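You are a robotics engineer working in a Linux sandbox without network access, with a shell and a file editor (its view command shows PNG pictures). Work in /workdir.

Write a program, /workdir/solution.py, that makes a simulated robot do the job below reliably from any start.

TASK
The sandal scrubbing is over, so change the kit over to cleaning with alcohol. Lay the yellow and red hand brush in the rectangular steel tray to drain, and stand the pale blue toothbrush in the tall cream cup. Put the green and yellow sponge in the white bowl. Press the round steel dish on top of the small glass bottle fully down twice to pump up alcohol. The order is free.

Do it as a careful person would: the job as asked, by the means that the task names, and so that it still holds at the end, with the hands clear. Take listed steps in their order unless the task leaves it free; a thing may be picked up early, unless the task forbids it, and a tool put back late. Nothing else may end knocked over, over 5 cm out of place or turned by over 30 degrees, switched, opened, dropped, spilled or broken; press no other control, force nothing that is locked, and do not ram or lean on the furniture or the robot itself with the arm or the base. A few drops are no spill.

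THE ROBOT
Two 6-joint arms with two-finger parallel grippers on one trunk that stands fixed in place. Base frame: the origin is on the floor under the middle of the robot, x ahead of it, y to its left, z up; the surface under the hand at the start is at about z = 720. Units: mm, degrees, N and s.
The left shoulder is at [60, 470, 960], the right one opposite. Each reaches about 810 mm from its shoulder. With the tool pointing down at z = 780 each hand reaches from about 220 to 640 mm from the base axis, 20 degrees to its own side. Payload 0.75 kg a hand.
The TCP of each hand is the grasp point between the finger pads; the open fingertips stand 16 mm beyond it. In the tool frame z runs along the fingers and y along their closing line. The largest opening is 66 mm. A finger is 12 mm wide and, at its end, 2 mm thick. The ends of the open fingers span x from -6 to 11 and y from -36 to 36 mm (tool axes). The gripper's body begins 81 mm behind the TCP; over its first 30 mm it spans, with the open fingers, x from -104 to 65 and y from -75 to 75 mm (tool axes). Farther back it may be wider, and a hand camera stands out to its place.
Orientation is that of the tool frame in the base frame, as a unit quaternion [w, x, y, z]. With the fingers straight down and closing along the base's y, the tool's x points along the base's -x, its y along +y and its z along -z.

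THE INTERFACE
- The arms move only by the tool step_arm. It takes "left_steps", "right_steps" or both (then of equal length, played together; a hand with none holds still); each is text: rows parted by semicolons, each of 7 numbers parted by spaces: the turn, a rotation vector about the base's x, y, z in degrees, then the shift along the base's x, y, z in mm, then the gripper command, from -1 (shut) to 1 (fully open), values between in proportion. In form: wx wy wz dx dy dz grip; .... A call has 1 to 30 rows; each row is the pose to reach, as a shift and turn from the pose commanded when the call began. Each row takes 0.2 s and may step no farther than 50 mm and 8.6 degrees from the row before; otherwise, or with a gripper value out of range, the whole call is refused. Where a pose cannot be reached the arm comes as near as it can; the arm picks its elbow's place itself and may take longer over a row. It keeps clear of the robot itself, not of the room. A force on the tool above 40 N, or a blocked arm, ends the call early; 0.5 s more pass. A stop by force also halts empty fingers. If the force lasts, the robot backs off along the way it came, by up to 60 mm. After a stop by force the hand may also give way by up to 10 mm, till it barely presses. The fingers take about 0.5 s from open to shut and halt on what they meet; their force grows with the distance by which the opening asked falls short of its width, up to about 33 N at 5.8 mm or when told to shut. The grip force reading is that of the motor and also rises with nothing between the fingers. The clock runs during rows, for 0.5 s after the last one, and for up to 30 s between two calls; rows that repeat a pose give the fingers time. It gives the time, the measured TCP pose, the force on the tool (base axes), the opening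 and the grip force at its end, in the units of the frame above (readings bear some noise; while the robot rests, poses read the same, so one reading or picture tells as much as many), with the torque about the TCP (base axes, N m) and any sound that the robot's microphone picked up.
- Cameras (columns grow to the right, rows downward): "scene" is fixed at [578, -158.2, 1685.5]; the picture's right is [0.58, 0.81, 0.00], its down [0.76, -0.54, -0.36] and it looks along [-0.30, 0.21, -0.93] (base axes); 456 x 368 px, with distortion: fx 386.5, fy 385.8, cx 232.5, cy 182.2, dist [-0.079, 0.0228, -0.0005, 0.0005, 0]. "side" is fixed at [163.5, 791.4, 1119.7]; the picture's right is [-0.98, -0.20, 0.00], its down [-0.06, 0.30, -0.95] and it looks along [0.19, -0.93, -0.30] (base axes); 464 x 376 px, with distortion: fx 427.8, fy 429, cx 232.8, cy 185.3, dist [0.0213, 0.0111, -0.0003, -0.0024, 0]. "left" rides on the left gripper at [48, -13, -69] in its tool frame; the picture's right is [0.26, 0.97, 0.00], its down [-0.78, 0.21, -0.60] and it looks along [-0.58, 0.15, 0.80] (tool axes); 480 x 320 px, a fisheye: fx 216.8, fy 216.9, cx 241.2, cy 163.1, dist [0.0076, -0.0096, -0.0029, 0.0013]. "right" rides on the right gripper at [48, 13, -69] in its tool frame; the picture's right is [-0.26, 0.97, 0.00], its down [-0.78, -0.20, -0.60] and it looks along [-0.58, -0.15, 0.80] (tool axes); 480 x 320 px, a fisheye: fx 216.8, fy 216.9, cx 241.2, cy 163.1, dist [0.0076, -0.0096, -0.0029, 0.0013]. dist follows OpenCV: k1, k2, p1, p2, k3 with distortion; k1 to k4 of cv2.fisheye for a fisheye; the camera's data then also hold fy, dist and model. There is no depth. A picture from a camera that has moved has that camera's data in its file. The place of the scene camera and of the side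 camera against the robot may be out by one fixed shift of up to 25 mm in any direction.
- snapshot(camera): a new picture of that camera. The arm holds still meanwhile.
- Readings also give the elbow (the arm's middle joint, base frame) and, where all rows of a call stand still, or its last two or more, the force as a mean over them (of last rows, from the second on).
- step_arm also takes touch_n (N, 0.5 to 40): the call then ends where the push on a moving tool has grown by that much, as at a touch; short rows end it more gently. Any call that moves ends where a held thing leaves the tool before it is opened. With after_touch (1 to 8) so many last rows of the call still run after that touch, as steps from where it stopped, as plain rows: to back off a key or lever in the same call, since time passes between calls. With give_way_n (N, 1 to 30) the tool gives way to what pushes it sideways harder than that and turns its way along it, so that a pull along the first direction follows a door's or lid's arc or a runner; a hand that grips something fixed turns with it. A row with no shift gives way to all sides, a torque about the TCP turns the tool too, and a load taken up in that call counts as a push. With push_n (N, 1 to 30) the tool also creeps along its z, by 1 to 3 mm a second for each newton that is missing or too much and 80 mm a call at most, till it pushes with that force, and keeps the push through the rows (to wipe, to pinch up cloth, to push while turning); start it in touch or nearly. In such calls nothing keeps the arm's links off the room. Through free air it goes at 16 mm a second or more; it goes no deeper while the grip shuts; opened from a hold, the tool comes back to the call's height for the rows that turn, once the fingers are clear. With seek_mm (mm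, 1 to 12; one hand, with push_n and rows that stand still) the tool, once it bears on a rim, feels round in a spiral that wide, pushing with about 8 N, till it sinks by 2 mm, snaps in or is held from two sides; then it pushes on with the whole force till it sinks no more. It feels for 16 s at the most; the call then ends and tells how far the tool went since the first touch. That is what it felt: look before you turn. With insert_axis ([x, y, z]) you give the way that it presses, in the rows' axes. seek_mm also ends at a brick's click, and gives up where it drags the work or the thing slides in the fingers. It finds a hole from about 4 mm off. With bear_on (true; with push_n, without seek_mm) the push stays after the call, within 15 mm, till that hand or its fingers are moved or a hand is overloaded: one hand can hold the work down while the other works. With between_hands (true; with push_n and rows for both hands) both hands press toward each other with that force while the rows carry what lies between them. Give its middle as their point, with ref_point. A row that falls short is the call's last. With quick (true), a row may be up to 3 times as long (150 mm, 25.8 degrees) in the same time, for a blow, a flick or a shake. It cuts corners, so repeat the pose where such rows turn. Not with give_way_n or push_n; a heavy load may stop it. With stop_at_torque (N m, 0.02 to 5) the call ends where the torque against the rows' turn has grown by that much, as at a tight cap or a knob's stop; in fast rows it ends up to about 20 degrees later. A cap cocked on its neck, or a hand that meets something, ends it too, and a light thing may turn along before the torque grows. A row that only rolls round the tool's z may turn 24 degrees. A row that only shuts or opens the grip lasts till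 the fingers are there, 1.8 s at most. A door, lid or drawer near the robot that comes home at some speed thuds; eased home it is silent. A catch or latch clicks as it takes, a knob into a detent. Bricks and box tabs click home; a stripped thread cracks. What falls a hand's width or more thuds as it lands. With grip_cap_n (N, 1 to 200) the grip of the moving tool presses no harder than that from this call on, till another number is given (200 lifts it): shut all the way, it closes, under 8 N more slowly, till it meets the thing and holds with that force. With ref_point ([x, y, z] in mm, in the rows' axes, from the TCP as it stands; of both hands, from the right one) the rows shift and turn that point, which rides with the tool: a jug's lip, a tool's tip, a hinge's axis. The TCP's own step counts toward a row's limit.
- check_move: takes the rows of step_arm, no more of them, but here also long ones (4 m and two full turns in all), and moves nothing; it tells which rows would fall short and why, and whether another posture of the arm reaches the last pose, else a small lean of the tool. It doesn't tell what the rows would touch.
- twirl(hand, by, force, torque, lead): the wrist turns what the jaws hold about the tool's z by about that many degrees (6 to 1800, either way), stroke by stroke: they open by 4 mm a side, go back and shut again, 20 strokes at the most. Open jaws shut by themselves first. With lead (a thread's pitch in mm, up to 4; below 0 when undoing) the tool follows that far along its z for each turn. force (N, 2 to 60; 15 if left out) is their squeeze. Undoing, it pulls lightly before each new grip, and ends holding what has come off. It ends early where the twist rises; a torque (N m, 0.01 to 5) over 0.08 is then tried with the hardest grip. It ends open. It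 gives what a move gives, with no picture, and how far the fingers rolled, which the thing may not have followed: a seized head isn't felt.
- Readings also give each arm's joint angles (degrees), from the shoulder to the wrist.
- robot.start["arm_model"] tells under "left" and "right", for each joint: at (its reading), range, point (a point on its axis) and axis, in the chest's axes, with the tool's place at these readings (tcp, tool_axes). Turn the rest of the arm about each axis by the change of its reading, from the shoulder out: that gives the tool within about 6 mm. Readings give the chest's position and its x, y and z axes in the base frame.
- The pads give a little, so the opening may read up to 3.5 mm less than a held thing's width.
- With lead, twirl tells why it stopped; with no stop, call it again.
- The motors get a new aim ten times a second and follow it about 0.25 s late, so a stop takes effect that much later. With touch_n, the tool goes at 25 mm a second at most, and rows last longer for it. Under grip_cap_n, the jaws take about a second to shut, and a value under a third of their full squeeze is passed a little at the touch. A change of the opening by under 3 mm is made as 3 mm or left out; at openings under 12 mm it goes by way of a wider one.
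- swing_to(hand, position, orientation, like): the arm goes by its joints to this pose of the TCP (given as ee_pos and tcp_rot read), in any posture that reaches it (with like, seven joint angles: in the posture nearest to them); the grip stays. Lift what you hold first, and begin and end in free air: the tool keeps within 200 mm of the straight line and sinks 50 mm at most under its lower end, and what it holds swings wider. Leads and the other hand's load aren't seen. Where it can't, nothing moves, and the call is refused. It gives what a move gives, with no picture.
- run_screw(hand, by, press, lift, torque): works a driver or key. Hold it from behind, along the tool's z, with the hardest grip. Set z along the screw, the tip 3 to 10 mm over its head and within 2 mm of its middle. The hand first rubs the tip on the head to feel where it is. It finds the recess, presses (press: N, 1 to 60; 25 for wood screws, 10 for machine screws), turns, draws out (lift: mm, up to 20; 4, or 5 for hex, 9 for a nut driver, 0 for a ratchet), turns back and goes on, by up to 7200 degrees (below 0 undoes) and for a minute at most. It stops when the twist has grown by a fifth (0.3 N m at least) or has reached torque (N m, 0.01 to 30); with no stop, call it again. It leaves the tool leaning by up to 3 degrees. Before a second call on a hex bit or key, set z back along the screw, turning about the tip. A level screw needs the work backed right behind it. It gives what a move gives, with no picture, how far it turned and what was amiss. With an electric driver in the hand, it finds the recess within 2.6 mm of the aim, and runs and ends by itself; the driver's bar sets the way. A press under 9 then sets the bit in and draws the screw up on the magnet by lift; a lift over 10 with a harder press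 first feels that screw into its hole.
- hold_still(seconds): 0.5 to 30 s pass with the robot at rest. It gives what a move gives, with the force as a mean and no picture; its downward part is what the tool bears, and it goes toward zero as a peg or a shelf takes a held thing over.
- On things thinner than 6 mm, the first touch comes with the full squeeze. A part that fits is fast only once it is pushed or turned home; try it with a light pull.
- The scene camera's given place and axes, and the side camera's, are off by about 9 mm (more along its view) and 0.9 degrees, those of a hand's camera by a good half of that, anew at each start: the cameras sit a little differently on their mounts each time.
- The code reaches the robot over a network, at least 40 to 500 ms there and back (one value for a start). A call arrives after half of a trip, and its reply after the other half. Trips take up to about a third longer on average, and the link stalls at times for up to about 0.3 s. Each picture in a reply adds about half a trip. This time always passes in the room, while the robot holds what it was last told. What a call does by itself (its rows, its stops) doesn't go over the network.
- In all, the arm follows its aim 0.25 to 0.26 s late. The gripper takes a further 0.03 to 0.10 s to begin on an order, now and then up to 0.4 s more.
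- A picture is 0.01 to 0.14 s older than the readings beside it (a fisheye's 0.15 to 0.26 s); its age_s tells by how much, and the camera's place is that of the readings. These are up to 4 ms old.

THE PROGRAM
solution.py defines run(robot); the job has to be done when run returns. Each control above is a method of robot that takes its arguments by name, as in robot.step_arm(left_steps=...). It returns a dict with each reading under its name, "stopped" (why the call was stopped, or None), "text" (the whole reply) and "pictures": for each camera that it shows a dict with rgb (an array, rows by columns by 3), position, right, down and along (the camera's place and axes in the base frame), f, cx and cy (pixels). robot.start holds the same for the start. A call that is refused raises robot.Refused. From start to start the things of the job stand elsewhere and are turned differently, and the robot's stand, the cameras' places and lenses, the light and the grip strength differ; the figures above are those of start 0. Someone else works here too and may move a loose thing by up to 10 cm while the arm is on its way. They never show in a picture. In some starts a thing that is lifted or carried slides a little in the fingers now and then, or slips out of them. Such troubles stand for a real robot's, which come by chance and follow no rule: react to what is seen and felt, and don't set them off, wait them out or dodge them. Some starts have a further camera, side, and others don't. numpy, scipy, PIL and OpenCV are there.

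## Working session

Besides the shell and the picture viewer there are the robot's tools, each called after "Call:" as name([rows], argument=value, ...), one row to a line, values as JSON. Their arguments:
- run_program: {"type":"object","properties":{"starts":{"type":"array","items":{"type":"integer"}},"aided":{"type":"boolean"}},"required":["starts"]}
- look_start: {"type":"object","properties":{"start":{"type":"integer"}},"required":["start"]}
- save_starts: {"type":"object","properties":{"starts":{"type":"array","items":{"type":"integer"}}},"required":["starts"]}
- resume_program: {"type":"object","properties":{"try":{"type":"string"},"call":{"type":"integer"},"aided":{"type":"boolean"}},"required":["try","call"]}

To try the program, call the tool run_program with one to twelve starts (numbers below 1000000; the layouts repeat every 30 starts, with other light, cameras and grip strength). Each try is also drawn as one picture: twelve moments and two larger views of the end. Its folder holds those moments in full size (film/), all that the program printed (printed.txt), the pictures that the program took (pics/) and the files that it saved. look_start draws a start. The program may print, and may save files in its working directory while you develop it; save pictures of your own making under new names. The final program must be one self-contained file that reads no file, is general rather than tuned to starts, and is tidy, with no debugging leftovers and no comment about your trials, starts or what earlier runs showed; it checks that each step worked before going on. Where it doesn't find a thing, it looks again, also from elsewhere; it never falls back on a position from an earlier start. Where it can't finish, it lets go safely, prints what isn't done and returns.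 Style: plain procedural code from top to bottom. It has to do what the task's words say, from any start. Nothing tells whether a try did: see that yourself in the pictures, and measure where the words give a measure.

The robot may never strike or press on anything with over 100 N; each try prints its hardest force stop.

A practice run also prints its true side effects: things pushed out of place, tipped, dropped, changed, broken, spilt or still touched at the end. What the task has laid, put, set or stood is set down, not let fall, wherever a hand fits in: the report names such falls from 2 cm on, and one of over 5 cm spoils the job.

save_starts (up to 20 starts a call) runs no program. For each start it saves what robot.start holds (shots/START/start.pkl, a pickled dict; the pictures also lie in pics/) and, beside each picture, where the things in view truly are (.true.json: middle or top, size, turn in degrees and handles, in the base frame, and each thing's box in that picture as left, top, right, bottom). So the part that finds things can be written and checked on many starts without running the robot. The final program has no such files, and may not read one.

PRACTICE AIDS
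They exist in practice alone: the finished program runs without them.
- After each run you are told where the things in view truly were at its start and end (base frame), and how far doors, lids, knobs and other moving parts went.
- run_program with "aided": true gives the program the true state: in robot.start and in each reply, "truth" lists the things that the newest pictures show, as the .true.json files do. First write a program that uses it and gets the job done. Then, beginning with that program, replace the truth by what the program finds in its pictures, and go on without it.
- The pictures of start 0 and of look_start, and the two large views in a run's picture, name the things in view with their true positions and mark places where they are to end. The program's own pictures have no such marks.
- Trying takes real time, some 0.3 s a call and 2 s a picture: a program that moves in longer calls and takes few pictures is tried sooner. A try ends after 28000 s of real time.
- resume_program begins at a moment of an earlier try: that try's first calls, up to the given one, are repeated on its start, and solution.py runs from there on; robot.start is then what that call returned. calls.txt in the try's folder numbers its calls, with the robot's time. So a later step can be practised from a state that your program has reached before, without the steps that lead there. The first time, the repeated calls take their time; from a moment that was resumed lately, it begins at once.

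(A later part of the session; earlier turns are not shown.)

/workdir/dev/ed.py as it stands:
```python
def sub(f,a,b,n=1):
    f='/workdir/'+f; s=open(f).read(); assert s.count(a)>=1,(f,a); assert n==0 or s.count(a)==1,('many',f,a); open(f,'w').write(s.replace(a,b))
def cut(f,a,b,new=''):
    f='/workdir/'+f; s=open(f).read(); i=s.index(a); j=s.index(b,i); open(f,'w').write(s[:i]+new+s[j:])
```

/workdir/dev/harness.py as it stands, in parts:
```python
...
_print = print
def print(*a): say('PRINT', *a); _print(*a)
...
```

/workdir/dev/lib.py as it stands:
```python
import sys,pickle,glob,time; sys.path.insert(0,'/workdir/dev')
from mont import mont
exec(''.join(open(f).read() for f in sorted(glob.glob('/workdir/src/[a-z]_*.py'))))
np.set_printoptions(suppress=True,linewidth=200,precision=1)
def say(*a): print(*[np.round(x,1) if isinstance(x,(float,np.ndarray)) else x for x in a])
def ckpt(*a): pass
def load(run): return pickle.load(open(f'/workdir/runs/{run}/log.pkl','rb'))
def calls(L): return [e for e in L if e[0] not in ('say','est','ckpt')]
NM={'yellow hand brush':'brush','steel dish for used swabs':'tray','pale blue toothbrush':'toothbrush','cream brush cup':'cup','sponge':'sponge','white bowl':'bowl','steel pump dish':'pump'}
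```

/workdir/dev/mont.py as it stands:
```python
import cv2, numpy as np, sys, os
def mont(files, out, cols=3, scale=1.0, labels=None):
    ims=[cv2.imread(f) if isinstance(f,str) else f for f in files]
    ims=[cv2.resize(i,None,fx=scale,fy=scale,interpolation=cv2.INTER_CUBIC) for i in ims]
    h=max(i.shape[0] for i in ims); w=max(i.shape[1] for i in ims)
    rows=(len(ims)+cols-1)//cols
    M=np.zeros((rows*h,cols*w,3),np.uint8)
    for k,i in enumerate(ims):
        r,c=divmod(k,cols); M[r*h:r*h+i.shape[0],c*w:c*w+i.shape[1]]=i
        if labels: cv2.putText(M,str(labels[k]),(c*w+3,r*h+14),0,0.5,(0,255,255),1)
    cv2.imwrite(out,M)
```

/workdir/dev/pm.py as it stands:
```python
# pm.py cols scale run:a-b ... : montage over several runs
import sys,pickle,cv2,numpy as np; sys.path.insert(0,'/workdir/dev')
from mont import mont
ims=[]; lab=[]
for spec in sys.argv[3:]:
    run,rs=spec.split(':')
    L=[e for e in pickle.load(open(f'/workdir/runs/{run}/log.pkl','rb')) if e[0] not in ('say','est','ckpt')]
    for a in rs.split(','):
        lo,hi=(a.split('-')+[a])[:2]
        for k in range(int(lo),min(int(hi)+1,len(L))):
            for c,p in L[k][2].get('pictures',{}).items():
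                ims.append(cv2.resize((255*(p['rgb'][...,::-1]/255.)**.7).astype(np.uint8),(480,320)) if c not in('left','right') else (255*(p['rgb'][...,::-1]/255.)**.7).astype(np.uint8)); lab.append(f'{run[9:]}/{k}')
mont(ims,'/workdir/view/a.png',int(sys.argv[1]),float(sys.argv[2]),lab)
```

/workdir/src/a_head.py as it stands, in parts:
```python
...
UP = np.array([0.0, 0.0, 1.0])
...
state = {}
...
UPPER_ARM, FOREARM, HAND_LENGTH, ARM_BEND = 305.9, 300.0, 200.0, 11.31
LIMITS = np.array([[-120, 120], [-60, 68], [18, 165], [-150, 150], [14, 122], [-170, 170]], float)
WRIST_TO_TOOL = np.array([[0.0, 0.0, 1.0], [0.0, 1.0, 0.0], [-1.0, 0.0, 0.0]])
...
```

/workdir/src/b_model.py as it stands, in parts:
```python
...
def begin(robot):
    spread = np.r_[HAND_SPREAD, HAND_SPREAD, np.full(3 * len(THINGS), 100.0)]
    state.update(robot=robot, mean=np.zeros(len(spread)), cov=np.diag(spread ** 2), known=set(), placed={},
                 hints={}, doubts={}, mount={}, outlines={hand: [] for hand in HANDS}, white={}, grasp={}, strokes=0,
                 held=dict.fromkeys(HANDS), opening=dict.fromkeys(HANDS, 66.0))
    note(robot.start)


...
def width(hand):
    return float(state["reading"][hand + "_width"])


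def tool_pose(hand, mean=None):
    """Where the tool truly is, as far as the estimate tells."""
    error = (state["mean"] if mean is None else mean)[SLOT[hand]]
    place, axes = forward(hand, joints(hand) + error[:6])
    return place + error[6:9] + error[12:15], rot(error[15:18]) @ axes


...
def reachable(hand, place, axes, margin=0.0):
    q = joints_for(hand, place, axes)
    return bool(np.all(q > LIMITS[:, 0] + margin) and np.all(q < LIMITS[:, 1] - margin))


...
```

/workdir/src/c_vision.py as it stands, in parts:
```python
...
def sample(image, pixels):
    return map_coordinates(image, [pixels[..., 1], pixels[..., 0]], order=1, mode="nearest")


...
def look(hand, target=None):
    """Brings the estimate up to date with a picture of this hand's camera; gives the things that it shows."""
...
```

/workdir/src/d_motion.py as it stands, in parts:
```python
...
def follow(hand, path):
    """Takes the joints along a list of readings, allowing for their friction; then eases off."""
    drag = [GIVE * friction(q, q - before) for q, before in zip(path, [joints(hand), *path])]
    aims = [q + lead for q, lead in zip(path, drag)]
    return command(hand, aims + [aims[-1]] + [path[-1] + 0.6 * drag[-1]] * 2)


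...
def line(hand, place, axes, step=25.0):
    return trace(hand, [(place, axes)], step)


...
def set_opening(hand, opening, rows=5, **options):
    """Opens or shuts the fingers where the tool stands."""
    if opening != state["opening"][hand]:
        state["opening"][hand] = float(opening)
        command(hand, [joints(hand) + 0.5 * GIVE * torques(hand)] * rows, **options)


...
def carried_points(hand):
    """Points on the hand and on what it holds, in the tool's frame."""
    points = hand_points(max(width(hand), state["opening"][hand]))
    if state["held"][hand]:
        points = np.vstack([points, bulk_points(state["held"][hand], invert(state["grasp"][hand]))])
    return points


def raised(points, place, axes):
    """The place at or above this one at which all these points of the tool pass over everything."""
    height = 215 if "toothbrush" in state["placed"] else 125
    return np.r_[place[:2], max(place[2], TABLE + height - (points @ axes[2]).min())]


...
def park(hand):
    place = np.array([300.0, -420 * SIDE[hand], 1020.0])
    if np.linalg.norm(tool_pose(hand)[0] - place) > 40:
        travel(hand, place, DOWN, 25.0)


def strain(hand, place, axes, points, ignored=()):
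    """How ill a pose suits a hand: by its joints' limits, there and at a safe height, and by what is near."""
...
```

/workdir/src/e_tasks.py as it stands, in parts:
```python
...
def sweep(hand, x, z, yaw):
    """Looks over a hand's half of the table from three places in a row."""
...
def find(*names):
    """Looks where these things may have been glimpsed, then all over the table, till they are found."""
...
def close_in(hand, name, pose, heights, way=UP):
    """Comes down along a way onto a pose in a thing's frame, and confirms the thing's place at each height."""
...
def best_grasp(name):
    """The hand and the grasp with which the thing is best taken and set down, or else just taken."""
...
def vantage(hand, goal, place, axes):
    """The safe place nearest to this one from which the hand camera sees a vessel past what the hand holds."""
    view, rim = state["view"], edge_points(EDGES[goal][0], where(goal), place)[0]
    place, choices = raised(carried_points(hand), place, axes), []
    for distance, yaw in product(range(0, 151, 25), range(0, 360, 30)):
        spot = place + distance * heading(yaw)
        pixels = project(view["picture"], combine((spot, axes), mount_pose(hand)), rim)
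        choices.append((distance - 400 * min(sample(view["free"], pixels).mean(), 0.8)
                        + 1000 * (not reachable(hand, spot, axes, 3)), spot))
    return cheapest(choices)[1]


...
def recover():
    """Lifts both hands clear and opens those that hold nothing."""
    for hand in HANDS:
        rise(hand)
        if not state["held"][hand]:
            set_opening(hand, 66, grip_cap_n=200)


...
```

View /workdir/view/b.png

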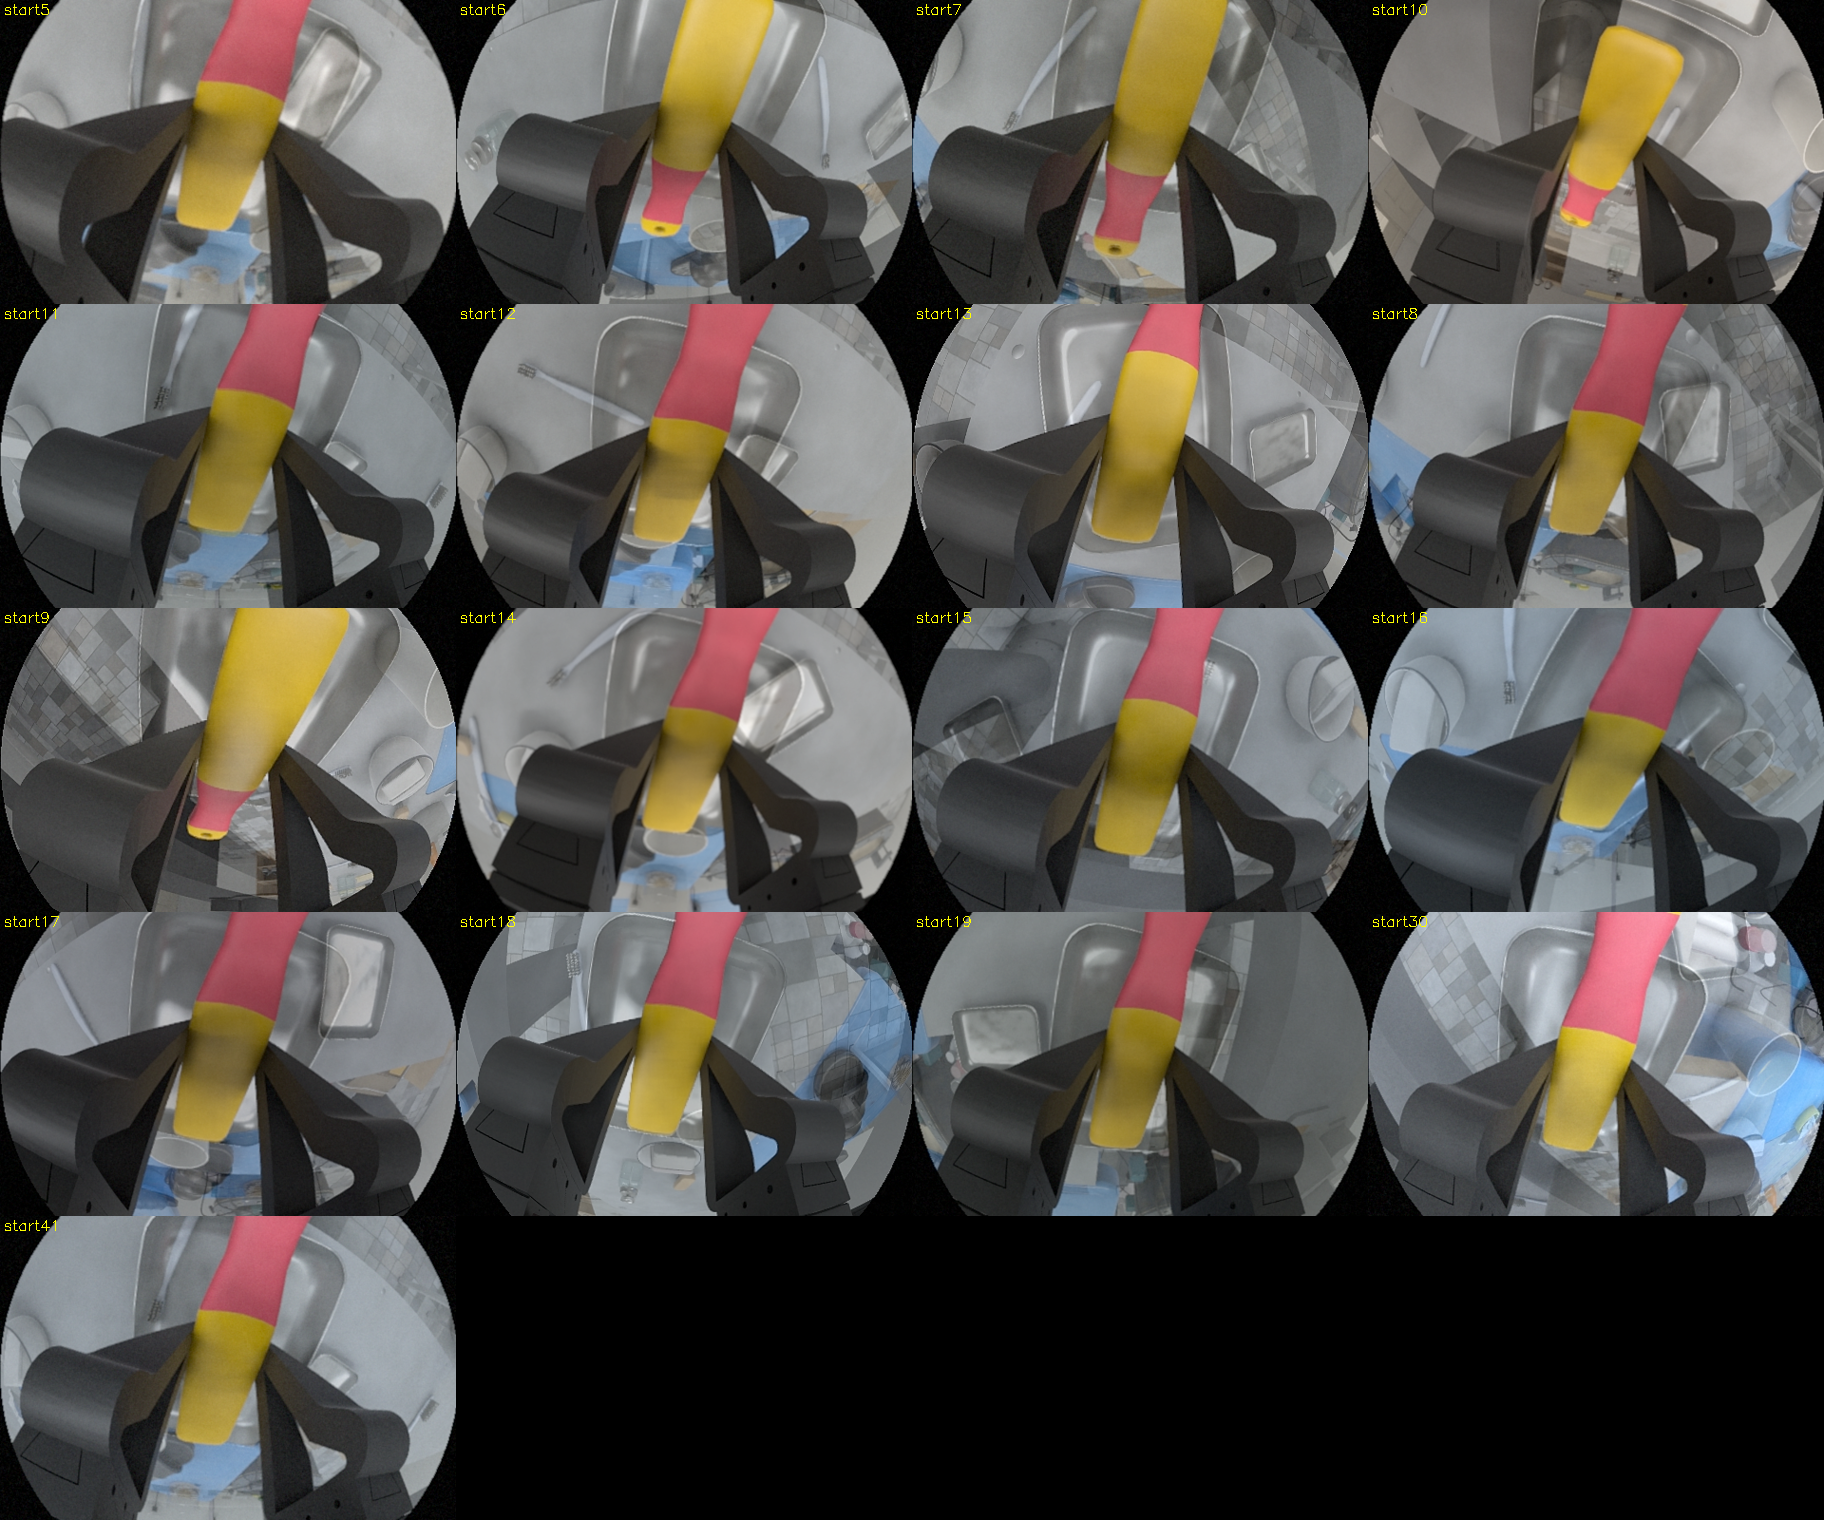

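View /workdir/view/a.png

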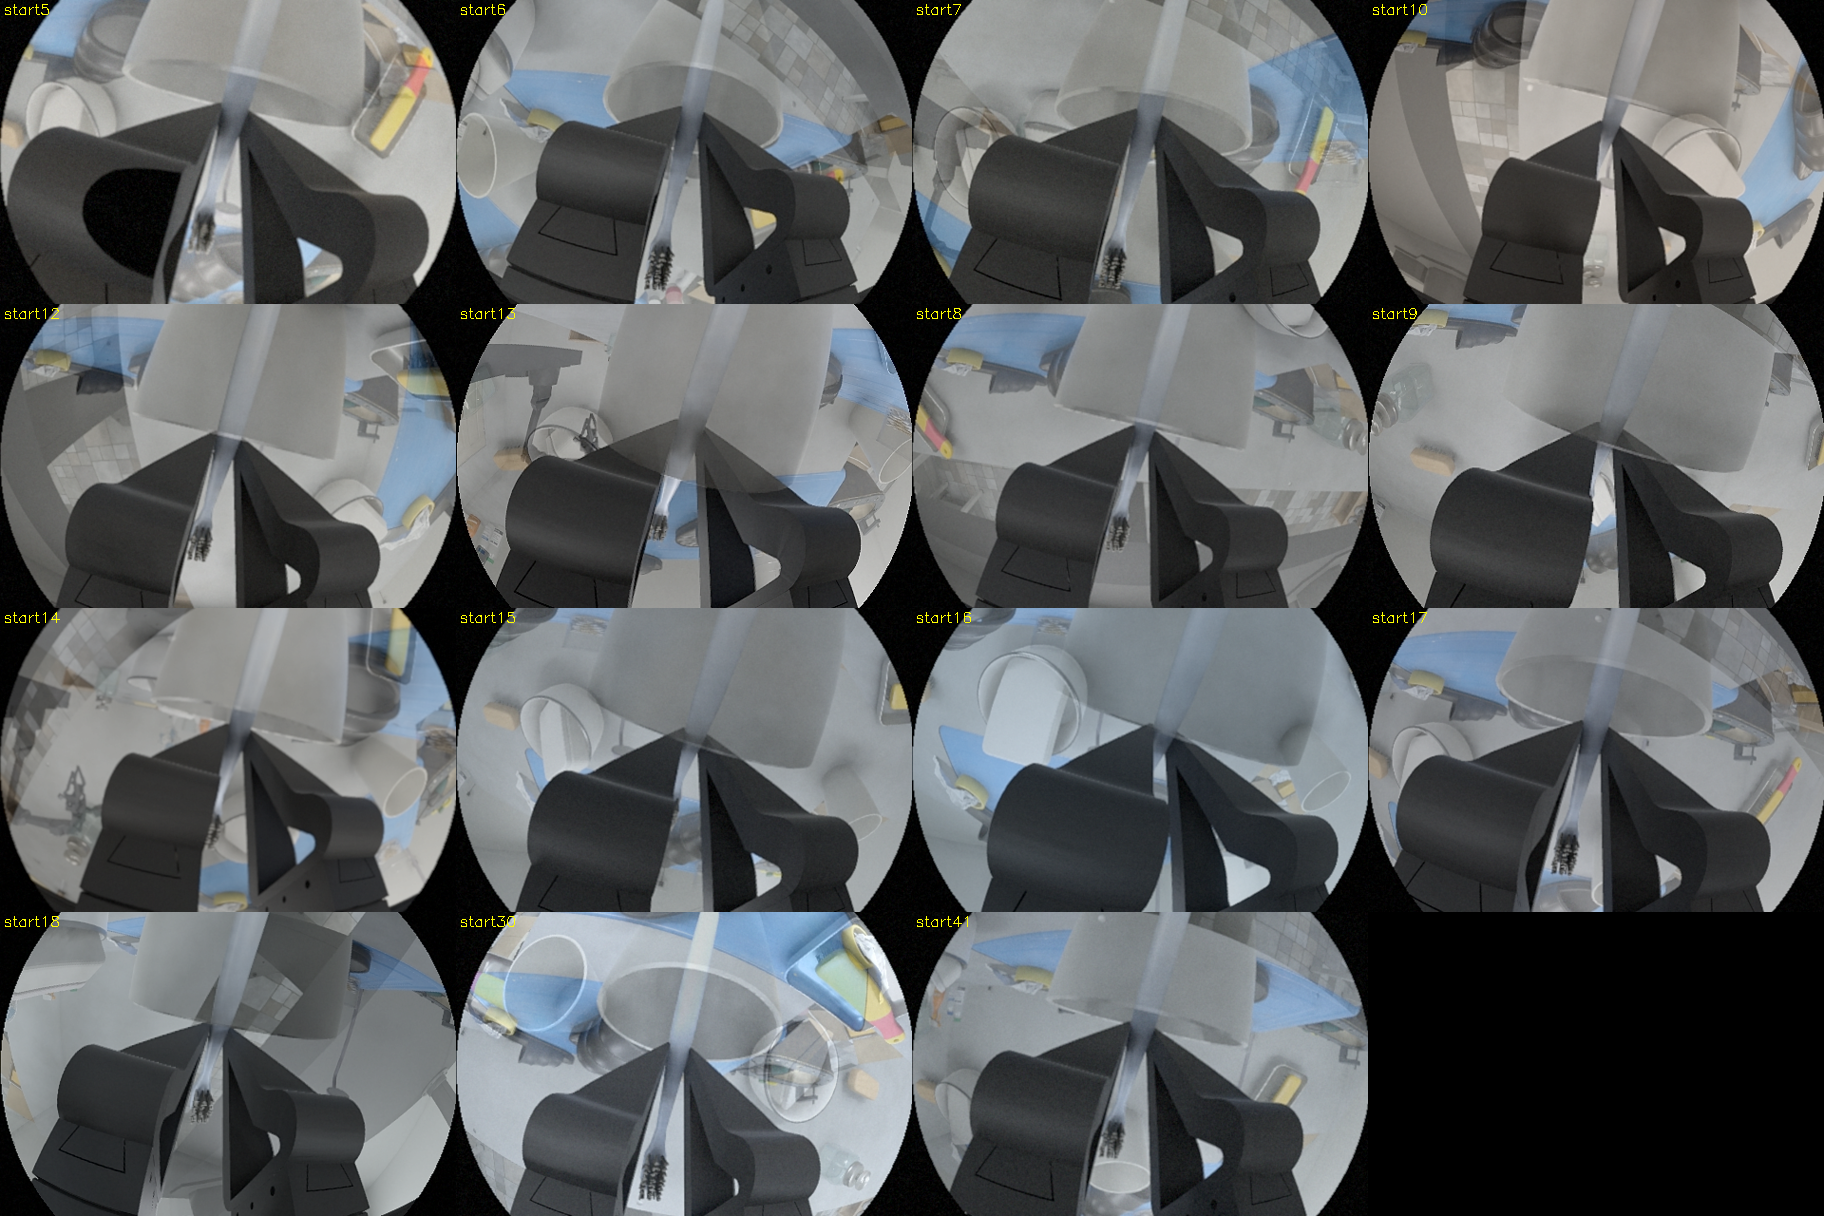

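```bash
cd /workdir && python3 - <<'EOF'
import sys; sys.path.insert(0,'dev')
from ed import *
sub('src/a_head.py','[18, 165]','[24, 165]')
sub('src/d_motion.py','''    """Takes the joints along a list of readings, allowing for their friction; then eases off."""
''','''    """Takes the joints along a list of readings, allowing for their friction; then eases off."""
    path = np.clip(path, *LIMITS.T)
''')
sub('src/e_tasks.py','''    place, choices = raised(carried_points(hand), place, axes), []
''','''    points, choices = carried_points(hand), []
    place = raised(points, place, axes)
''')
sub('src/e_tasks.py','''        choices.append((distance - 400 * min(sample(view["free"], pixels).mean(), 0.8)
                        + 1000 * (not reachable(hand, spot, axes, 3)), spot))
''','''        seen = min(sample(view["free"], pixels).mean(), 0.8)
        choices.append((distance - 400 * seen + 5 * strain(hand, spot, axes, points), spot))
''')
EOF
cat > dev/exp8.py <<'EOF'
def sp():
    for t in state['reading'].get('truth', []):
        if t['name'] == 'sponge': return np.array(t['centre']), t['top_z']
def cycle(h, force):
    state['known'].add('sponge'); look(h); look(h)
    _, g = best_grasp('sponge')
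    close_in(h, 'sponge', g, (40, 0))
    set_opening(h, 0, 16, grip_cap_n=force)
    p, A = tool_pose(h); w = width(h); s0 = sp()
    line(h, p + UP * 125, A); s1 = sp(); w1 = width(h); d = tool_pose(h)[0][2] - s1[0][2] - (p[2] - s0[0][2])
    line(h, p + UP * 125 + [40, 0, 0], A); line(h, p + UP * 125, A); d2 = tool_pose(h)[0][2] - sp()[0][2] - (p[2] - s0[0][2])
    line(h, p + UP * 2, A, 10); set_opening(h, 66, 7, grip_cap_n=200)
    line(h, p - 100 * A[:, 2], A, 12); s2 = sp()
    _print(f'{force}: w {w} {w1} droop {d:.0f} {d2:.0f}', 'STUCK' if s2[0][2] > 742 else '')
    return s2[0][2] <= 742
def experiment(robot):
    begin(robot); h = 'right'; park('left'); sweep('right', 320, 1000, 0); find('sponge', 'bowl')
    for f in (15, 6, 10, 22) * 4:
        try:
            if not cycle(h, f): return
        except Trouble as t: _print(t); recover(); find('sponge')
EOF
dev/build.sh dev/exp8.py
```

```text
(no output)
```

Call:
run_program(starts=[18,10], aided=true)

```text
start 18: the program ran to its end; ended at 283 s after 133 calls; force stops 0; side effects: sponge is still touched; picture: runs/018_start18/film.png
truly, at the start (base frame, mm): yellow hand brush middle [405.0, 224.0, 732.0], turned -91.0 degrees; steel dish for used swabs middle [298.0, 316.0, 729.0], turned 55.0 degrees; pale blue toothbrush middle [265.0, 75.0, 727.0], turned 106.0 degrees; cream brush cup middle [437.0, 39.0, 768.0], turned -93.0 degrees; sponge middle [284.0, -93.0, 736.0]; white bowl middle [432.0, -112.0, 750.0], turned -164.0 degrees; steel pump dish middle [380.0, -290.0, 815.0], slid to -0.0 (shut 0.0, open 6.0); steel pump collar middle [380.0, -290.0, 768.0], turned -90.0 degrees; glass pump bottle middle [380.0, -290.0, 760.0], turned -90.0 degrees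; nail brush middle [520.0, -300.0, 737.0], turned -90.0 degrees
truly, at the end (base frame, mm): yellow hand brush middle [405.0, 224.0, 732.0], turned -91.0 degrees; steel dish for used swabs middle [298.0, 316.0, 729.0], turned 55.0 degrees; pale blue toothbrush middle [265.0, 75.0, 727.0], turned 106.0 degrees; cream brush cup middle [437.0, 39.0, 768.0], turned -93.0 degrees; sponge middle [83.0, -198.0, 79.0]; white bowl middle [432.0, -112.0, 750.0], turned -164.0 degrees; steel pump dish middle [380.0, -290.0, 815.0], slid to -0.0 (shut 0.0, open 6.0); steel pump collar middle [380.0, -290.0, 768.0], turned -90.0 degrees; glass pump bottle middle [380.0, -290.0, 760.0], turned -90.0 degrees; nail brush middle [520.0, -300.0, 737.0], turned -90.0 degrees
truly, parts that move: steel pump dish slides from 0 (shut) to 6 (open) mm: -0 at the start, -0 to -0 on the way, -0 at the end
15: w 12.5 12.0 droop 20 21 
6: w 22.5 22.4 droop 8 7 
10: w 21.8 9.9 droop 8 8 
22: w 9.5 9.4 droop 2 3 
15: w 8.1 8.0 droop 7 6 
6: w 23.0 14.8 droop 25 25 
10: w 18.9 9.1 droop 6 5 
22: w 10.9 10.9 droop 3 2 
the sponge is not where it was
bove exception, another exception occurred:

Traceback (most recent call last):
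  File "solution.py", line 1268, in run
    try: (experiment if 'experiment' in globals() else _run)(Proxy(robot))
         ~~~~~~~~~~~~~~~~~~~~~~~~~~~~~~~~~~~~~~~~~~~~~~~~~~~^^^^^^^^^^^^^^
  File "solution.py", line 1292, in experiment
    except Trouble as t: _print(t); recover(); find('sponge')
                                               ~~~~^^^^^^^^^^
  File "solution.py", line 883, in find
    inspect(state["hints"].pop(name)[1])
    ~~~~~~~^^^^^^^^^^^^^^^^^^^^^^^^^^^^^
  File "solution.py", line 856, in inspect
    place = raised(points, spot - axes @ (mount_pose(hand)[0] + distance * sight_line), axes)
                                          ~~~~~~~~~~^^^^^^
  File "solution.py", line 254, in mount_pose
    place, axes = state["mount"][hand]
                  ~~~~~~~~~~~~~~^^^^^^
KeyError: 'left'

start 10: the program ran to its end; ended at 137 s after 61 calls; force stops 0; side effects: sponge on the floor; picture: runs/018_start10/film.png
truly, at the start (base frame, mm): yellow hand brush middle [261.0, 106.0, 732.0], turned 86.0 degrees; steel dish for used swabs middle [316.0, 250.0, 729.0], turned -179.0 degrees; pale blue toothbrush middle [326.0, 5.0, 727.0], turned -94.0 degrees; cream brush cup middle [463.0, 174.0, 768.0], turned -136.0 degrees; sponge middle [283.0, -219.0, 736.0]; white bowl middle [452.0, -87.0, 750.0], turned -95.0 degrees; steel pump dish middle [380.0, -340.0, 815.0], slid to -0.0 (shut 0.0, open 6.0); steel pump collar middle [380.0, -340.0, 768.0], turned -90.0 degrees; glass pump bottle middle [380.0, -340.0, 760.0], turned -90.0 degrees; nail brush middle [520.0, -350.0, 737.0], turned -90.0 degrees
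truly, at the end (base frame, mm): yellow hand brush middle [261.0, 106.0, 732.0], turned 86.0 degrees; steel dish for used swabs middle [316.0, 250.0, 729.0], turned -179.0 degrees; pale blue toothbrush middle [326.0, 5.0, 727.0], turned -94.0 degrees; cream brush cup middle [463.0, 174.0, 768.0], turned -136.0 degrees; sponge middle [194.0, -578.0, 33.0]; white bowl middle [452.0, -87.0, 750.0], turned -95.0 degrees; steel pump dish middle [380.0, -340.0, 815.0], slid to -0.0 (shut 0.0, open 6.0); steel pump collar middle [380.0, -340.0, 768.0], turned -90.0 degrees; glass pump bottle middle [380.0, -340.0, 760.0], turned -90.0 degrees; nail brush middle [520.0, -350.0, 737.0], turned -90.0 degrees
truly, parts that move: steel pump dish slides from 0 (shut) to 6 (open) mm: -0 at the start, -0 to -0 on the way, -0 at the end
15: w 11.4 10.4 droop 1 2 
6: w 26.8 21.1 droop -1 -1 
10: w 20.7 11.8 droop 35 35 
the sponge is not where it was
bove exception, another exception occurred:

Traceback (most recent call last):
  File "solution.py", line 1268, in run
    try: (experiment if 'experiment' in globals() else _run)(Proxy(robot))
         ~~~~~~~~~~~~~~~~~~~~~~~~~~~~~~~~~~~~~~~~~~~~~~~~~~~^^^^^^^^^^^^^^
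  File "solution.py", line 1292, in experiment
    except Trouble as t: _print(t); recover(); find('sponge')
                                               ~~~~^^^^^^^^^^
  File "solution.py", line 883, in find
    inspect(state["hints"].pop(name)[1])
    ~~~~~~~^^^^^^^^^^^^^^^^^^^^^^^^^^^^^
  File "solution.py", line 856, in inspect
    place = raised(points, spot - axes @ (mount_pose(hand)[0] + distance * sight_line), axes)
                                          ~~~~~~~~~~^^^^^^
  File "solution.py", line 254, in mount_pose
    place, axes = state["mount"][hand]
                  ~~~~~~~~~~~~~~^^^^^^
KeyError: 'left'
```

```bash
cd /workdir && python3 - <<'EOF'
import sys; sys.path.insert(0,'/workdir/dev')
from lib import *
for run,lo in (('018_start10',33),('018_start18',110)):
    C=calls(load(run))
    for k in range(lo,len(C)):
        n,a,o=C[k]
        t=[(t['centre'],t['top_z']) for t in o.get('truth',[]) if t['name']=='sponge']
        print(k,n[:4],o.get('time'),o.get('right_ee_pos'),o.get('right_width'),o.get('right_grasp_force'),t,[l for l in o['text'].split('\n') if 'heard' in l], o.get('stopped') or '')
EOF
python3 dev/pm.py 4 0.9 018_start10:36-61 018_start18:112-133
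```

```text
33 snap None None None None [([279.0, -218.0, 736.0], 752.0)] [] 
34 step 78.3 [316.1, -235.8, 747.0] 26.8 4.0 [([279.0, -218.0, 737.0], 755.0)] [] 
35 step 80.8 [320.6, -233.2, 876.0] 21.1 4.2 [([279.0, -213.0, 867.0], 889.0)] [] 
36 step 82.5 [357.5, -238.5, 869.9] 21.1 4.1 [([316.0, -219.0, 860.0], 883.0)] [] 
37 step 84.2 [318.4, -237.5, 873.2] 21.1 4.1 [([277.0, -218.0, 864.0], 887.0)] [] 
38 step 88.1 [315.0, -236.4, 749.4] 21.1 4.4 [([275.0, -219.0, 740.0], 763.0)] [] 
39 step 90.2 [314.8, -236.3, 749.4] 65.9 0.0 [([274.0, -219.0, 736.0], 752.0)] [] 
40 step 93.3 [316.3, -246.1, 844.5] 65.9 0.1 [([274.0, -219.0, 736.0], 752.0)] [] 
41 snap None None None None [([274.0, -219.0, 736.0], 752.0)] [] 
42 snap None None None None [([274.0, -219.0, 736.0], 752.0)] [] 
43 step 99.2 [314.2, -237.5, 788.9] 65.9 0.1 [([274.0, -219.0, 736.0], 752.0)] [] 
44 snap None None None None [([274.0, -219.0, 736.0], 752.0)] [] 
45 step 102.5 [313.0, -236.8, 750.7] 65.9 0.1 [([274.0, -219.0, 736.0], 752.0)] [] 
46 step 104.0 [312.8, -237.1, 749.3] 65.9 0.0 [([274.0, -219.0, 736.0], 752.0)] [] 
47 step 105.6 [311.7, -236.9, 748.4] 65.9 0.1 [([274.0, -219.0, 736.0], 752.0)] [] 
48 snap None None None None [([274.0, -219.0, 736.0], 752.0)] [] 
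49 step 111.3 [311.8, -236.1, 748.2] 20.7 3.9 [([273.0, -218.0, 740.0], 763.0)] [] 
50 step 113.9 [314.9, -237.9, 869.8] 11.8 6.4 [([288.0, -216.0, 827.0], 876.0)] [] 
51 step 115.6 [351.5, -237.6, 873.4] 10.1 8.2 [([325.0, -216.0, 831.0], 880.0)] [] 
52 step 117.3 [315.2, -237.6, 874.4] 10.1 7.8 [([289.0, -215.0, 832.0], 881.0)] [] 
53 step 121.2 [310.9, -235.7, 752.8] 8.0 11.5 [([278.0, -208.0, 738.0], 762.0)] [] 
54 step 123.3 [310.8, -235.2, 752.7] 65.5 0.0 [([193.0, -577.0, 33.0], 65.0)] ['heard: thud'] 
55 step 126.2 [310.3, -247.6, 845.3] 65.5 0.0 [([194.0, -578.0, 33.0], 65.0)] [] 
56 snap None None None None [([194.0, -578.0, 33.0], 65.0)] [] 
57 snap None None None None [([194.0, -578.0, 33.0], 65.0)] [] 
58 step 132.1 [314.4, -239.5, 790.8] 65.5 0.0 [([194.0, -578.0, 33.0], 65.0)] [] 
59 step 133.6 [315.8, -236.6, 789.2] 65.5 0.1 [([194.0, -578.0, 33.0], 65.0)] [] 
60 snap None None None None [([194.0, -578.0, 33.0], 65.0)] [] 
61 step 137.0 [317.1, -237.2, 864.1] 65.5 0.0 [([194.0, -578.0, 33.0], 65.0)] [] 
110 step 237.4 [283.5, -112.2, 755.2] 9.1 10.6 [([247.0, -77.0, 737.0], 756.0)] [] 
111 step 239.4 [284.1, -111.5, 755.0] 65.9 0.1 [([246.0, -75.0, 736.0], 752.0)] [] 
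112 step 242.5 [296.8, -126.4, 849.4] 65.9 0.1 [([246.0, -75.0, 736.0], 752.0)] [] 
113 snap None None None None [([246.0, -75.0, 736.0], 752.0)] [] 
114 snap None None None None [([246.0, -75.0, 736.0], 752.0)] [] 
115 step 247.2 [278.9, -112.2, 792.1] 65.9 0.1 [([246.0, -75.0, 736.0], 752.0)] [] 
116 snap None None None None [([246.0, -75.0, 736.0], 752.0)] [] 
117 step 250.1 [279.3, -109.5, 751.7] 65.9 0.1 [([246.0, -75.0, 736.0], 752.0)] [] 
118 step 251.6 [278.9, -108.9, 751.2] 65.9 0.1 [([246.0, -75.0, 736.0], 752.0)] [] 
119 step 253.0 [278.0, -110.5, 749.8] 65.9 0.0 [([246.0, -75.0, 736.0], 752.0)] [] 
120 snap None None None None [([246.0, -75.0, 736.0], 752.0)] [] 
121 step 258.0 [277.5, -110.8, 749.8] 10.9 16.6 [([246.0, -78.0, 739.0], 763.0)] [] 
122 step 260.5 [280.3, -110.4, 872.9] 10.9 16.7 [([247.0, -76.0, 859.0], 884.0)] [] 
123 step 262.1 [316.8, -112.1, 875.8] 10.9 16.9 [([284.0, -78.0, 862.0], 887.0)] [] 
124 step 263.8 [280.6, -113.1, 872.5] 10.9 16.9 [([248.0, -79.0, 859.0], 884.0)] [] 
125 step 267.7 [275.4, -109.9, 753.6] 10.9 16.5 [([244.0, -77.0, 740.0], 765.0)] [] 
126 step 269.7 [276.1, -109.5, 753.4] 65.9 0.1 [([79.0, -197.0, 79.0], 112.0)] ['heard: thud'] 
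127 step 272.7 [288.7, -128.9, 848.3] 65.9 0.1 [([83.0, -198.0, 79.0], 111.0)] [] 
128 snap None None None None [([83.0, -198.0, 79.0], 111.0)] [] 
129 snap None None None None [([83.0, -198.0, 79.0], 111.0)] [] 
130 step 277.8 [279.7, -114.7, 790.7] 65.9 0.1 [([83.0, -198.0, 79.0], 111.0)] [] 
131 step 279.3 [277.4, -110.9, 791.2] 65.9 0.1 [([83.0, -198.0, 79.0], 111.0)] [] 
132 snap None None None None [([83.0, -198.0, 79.0], 111.0)] [] 
133 step 282.6 [278.5, -111.9, 864.4] 65.9 0.1 [([83.0, -198.0, 79.0], 111.0)] [] 
```

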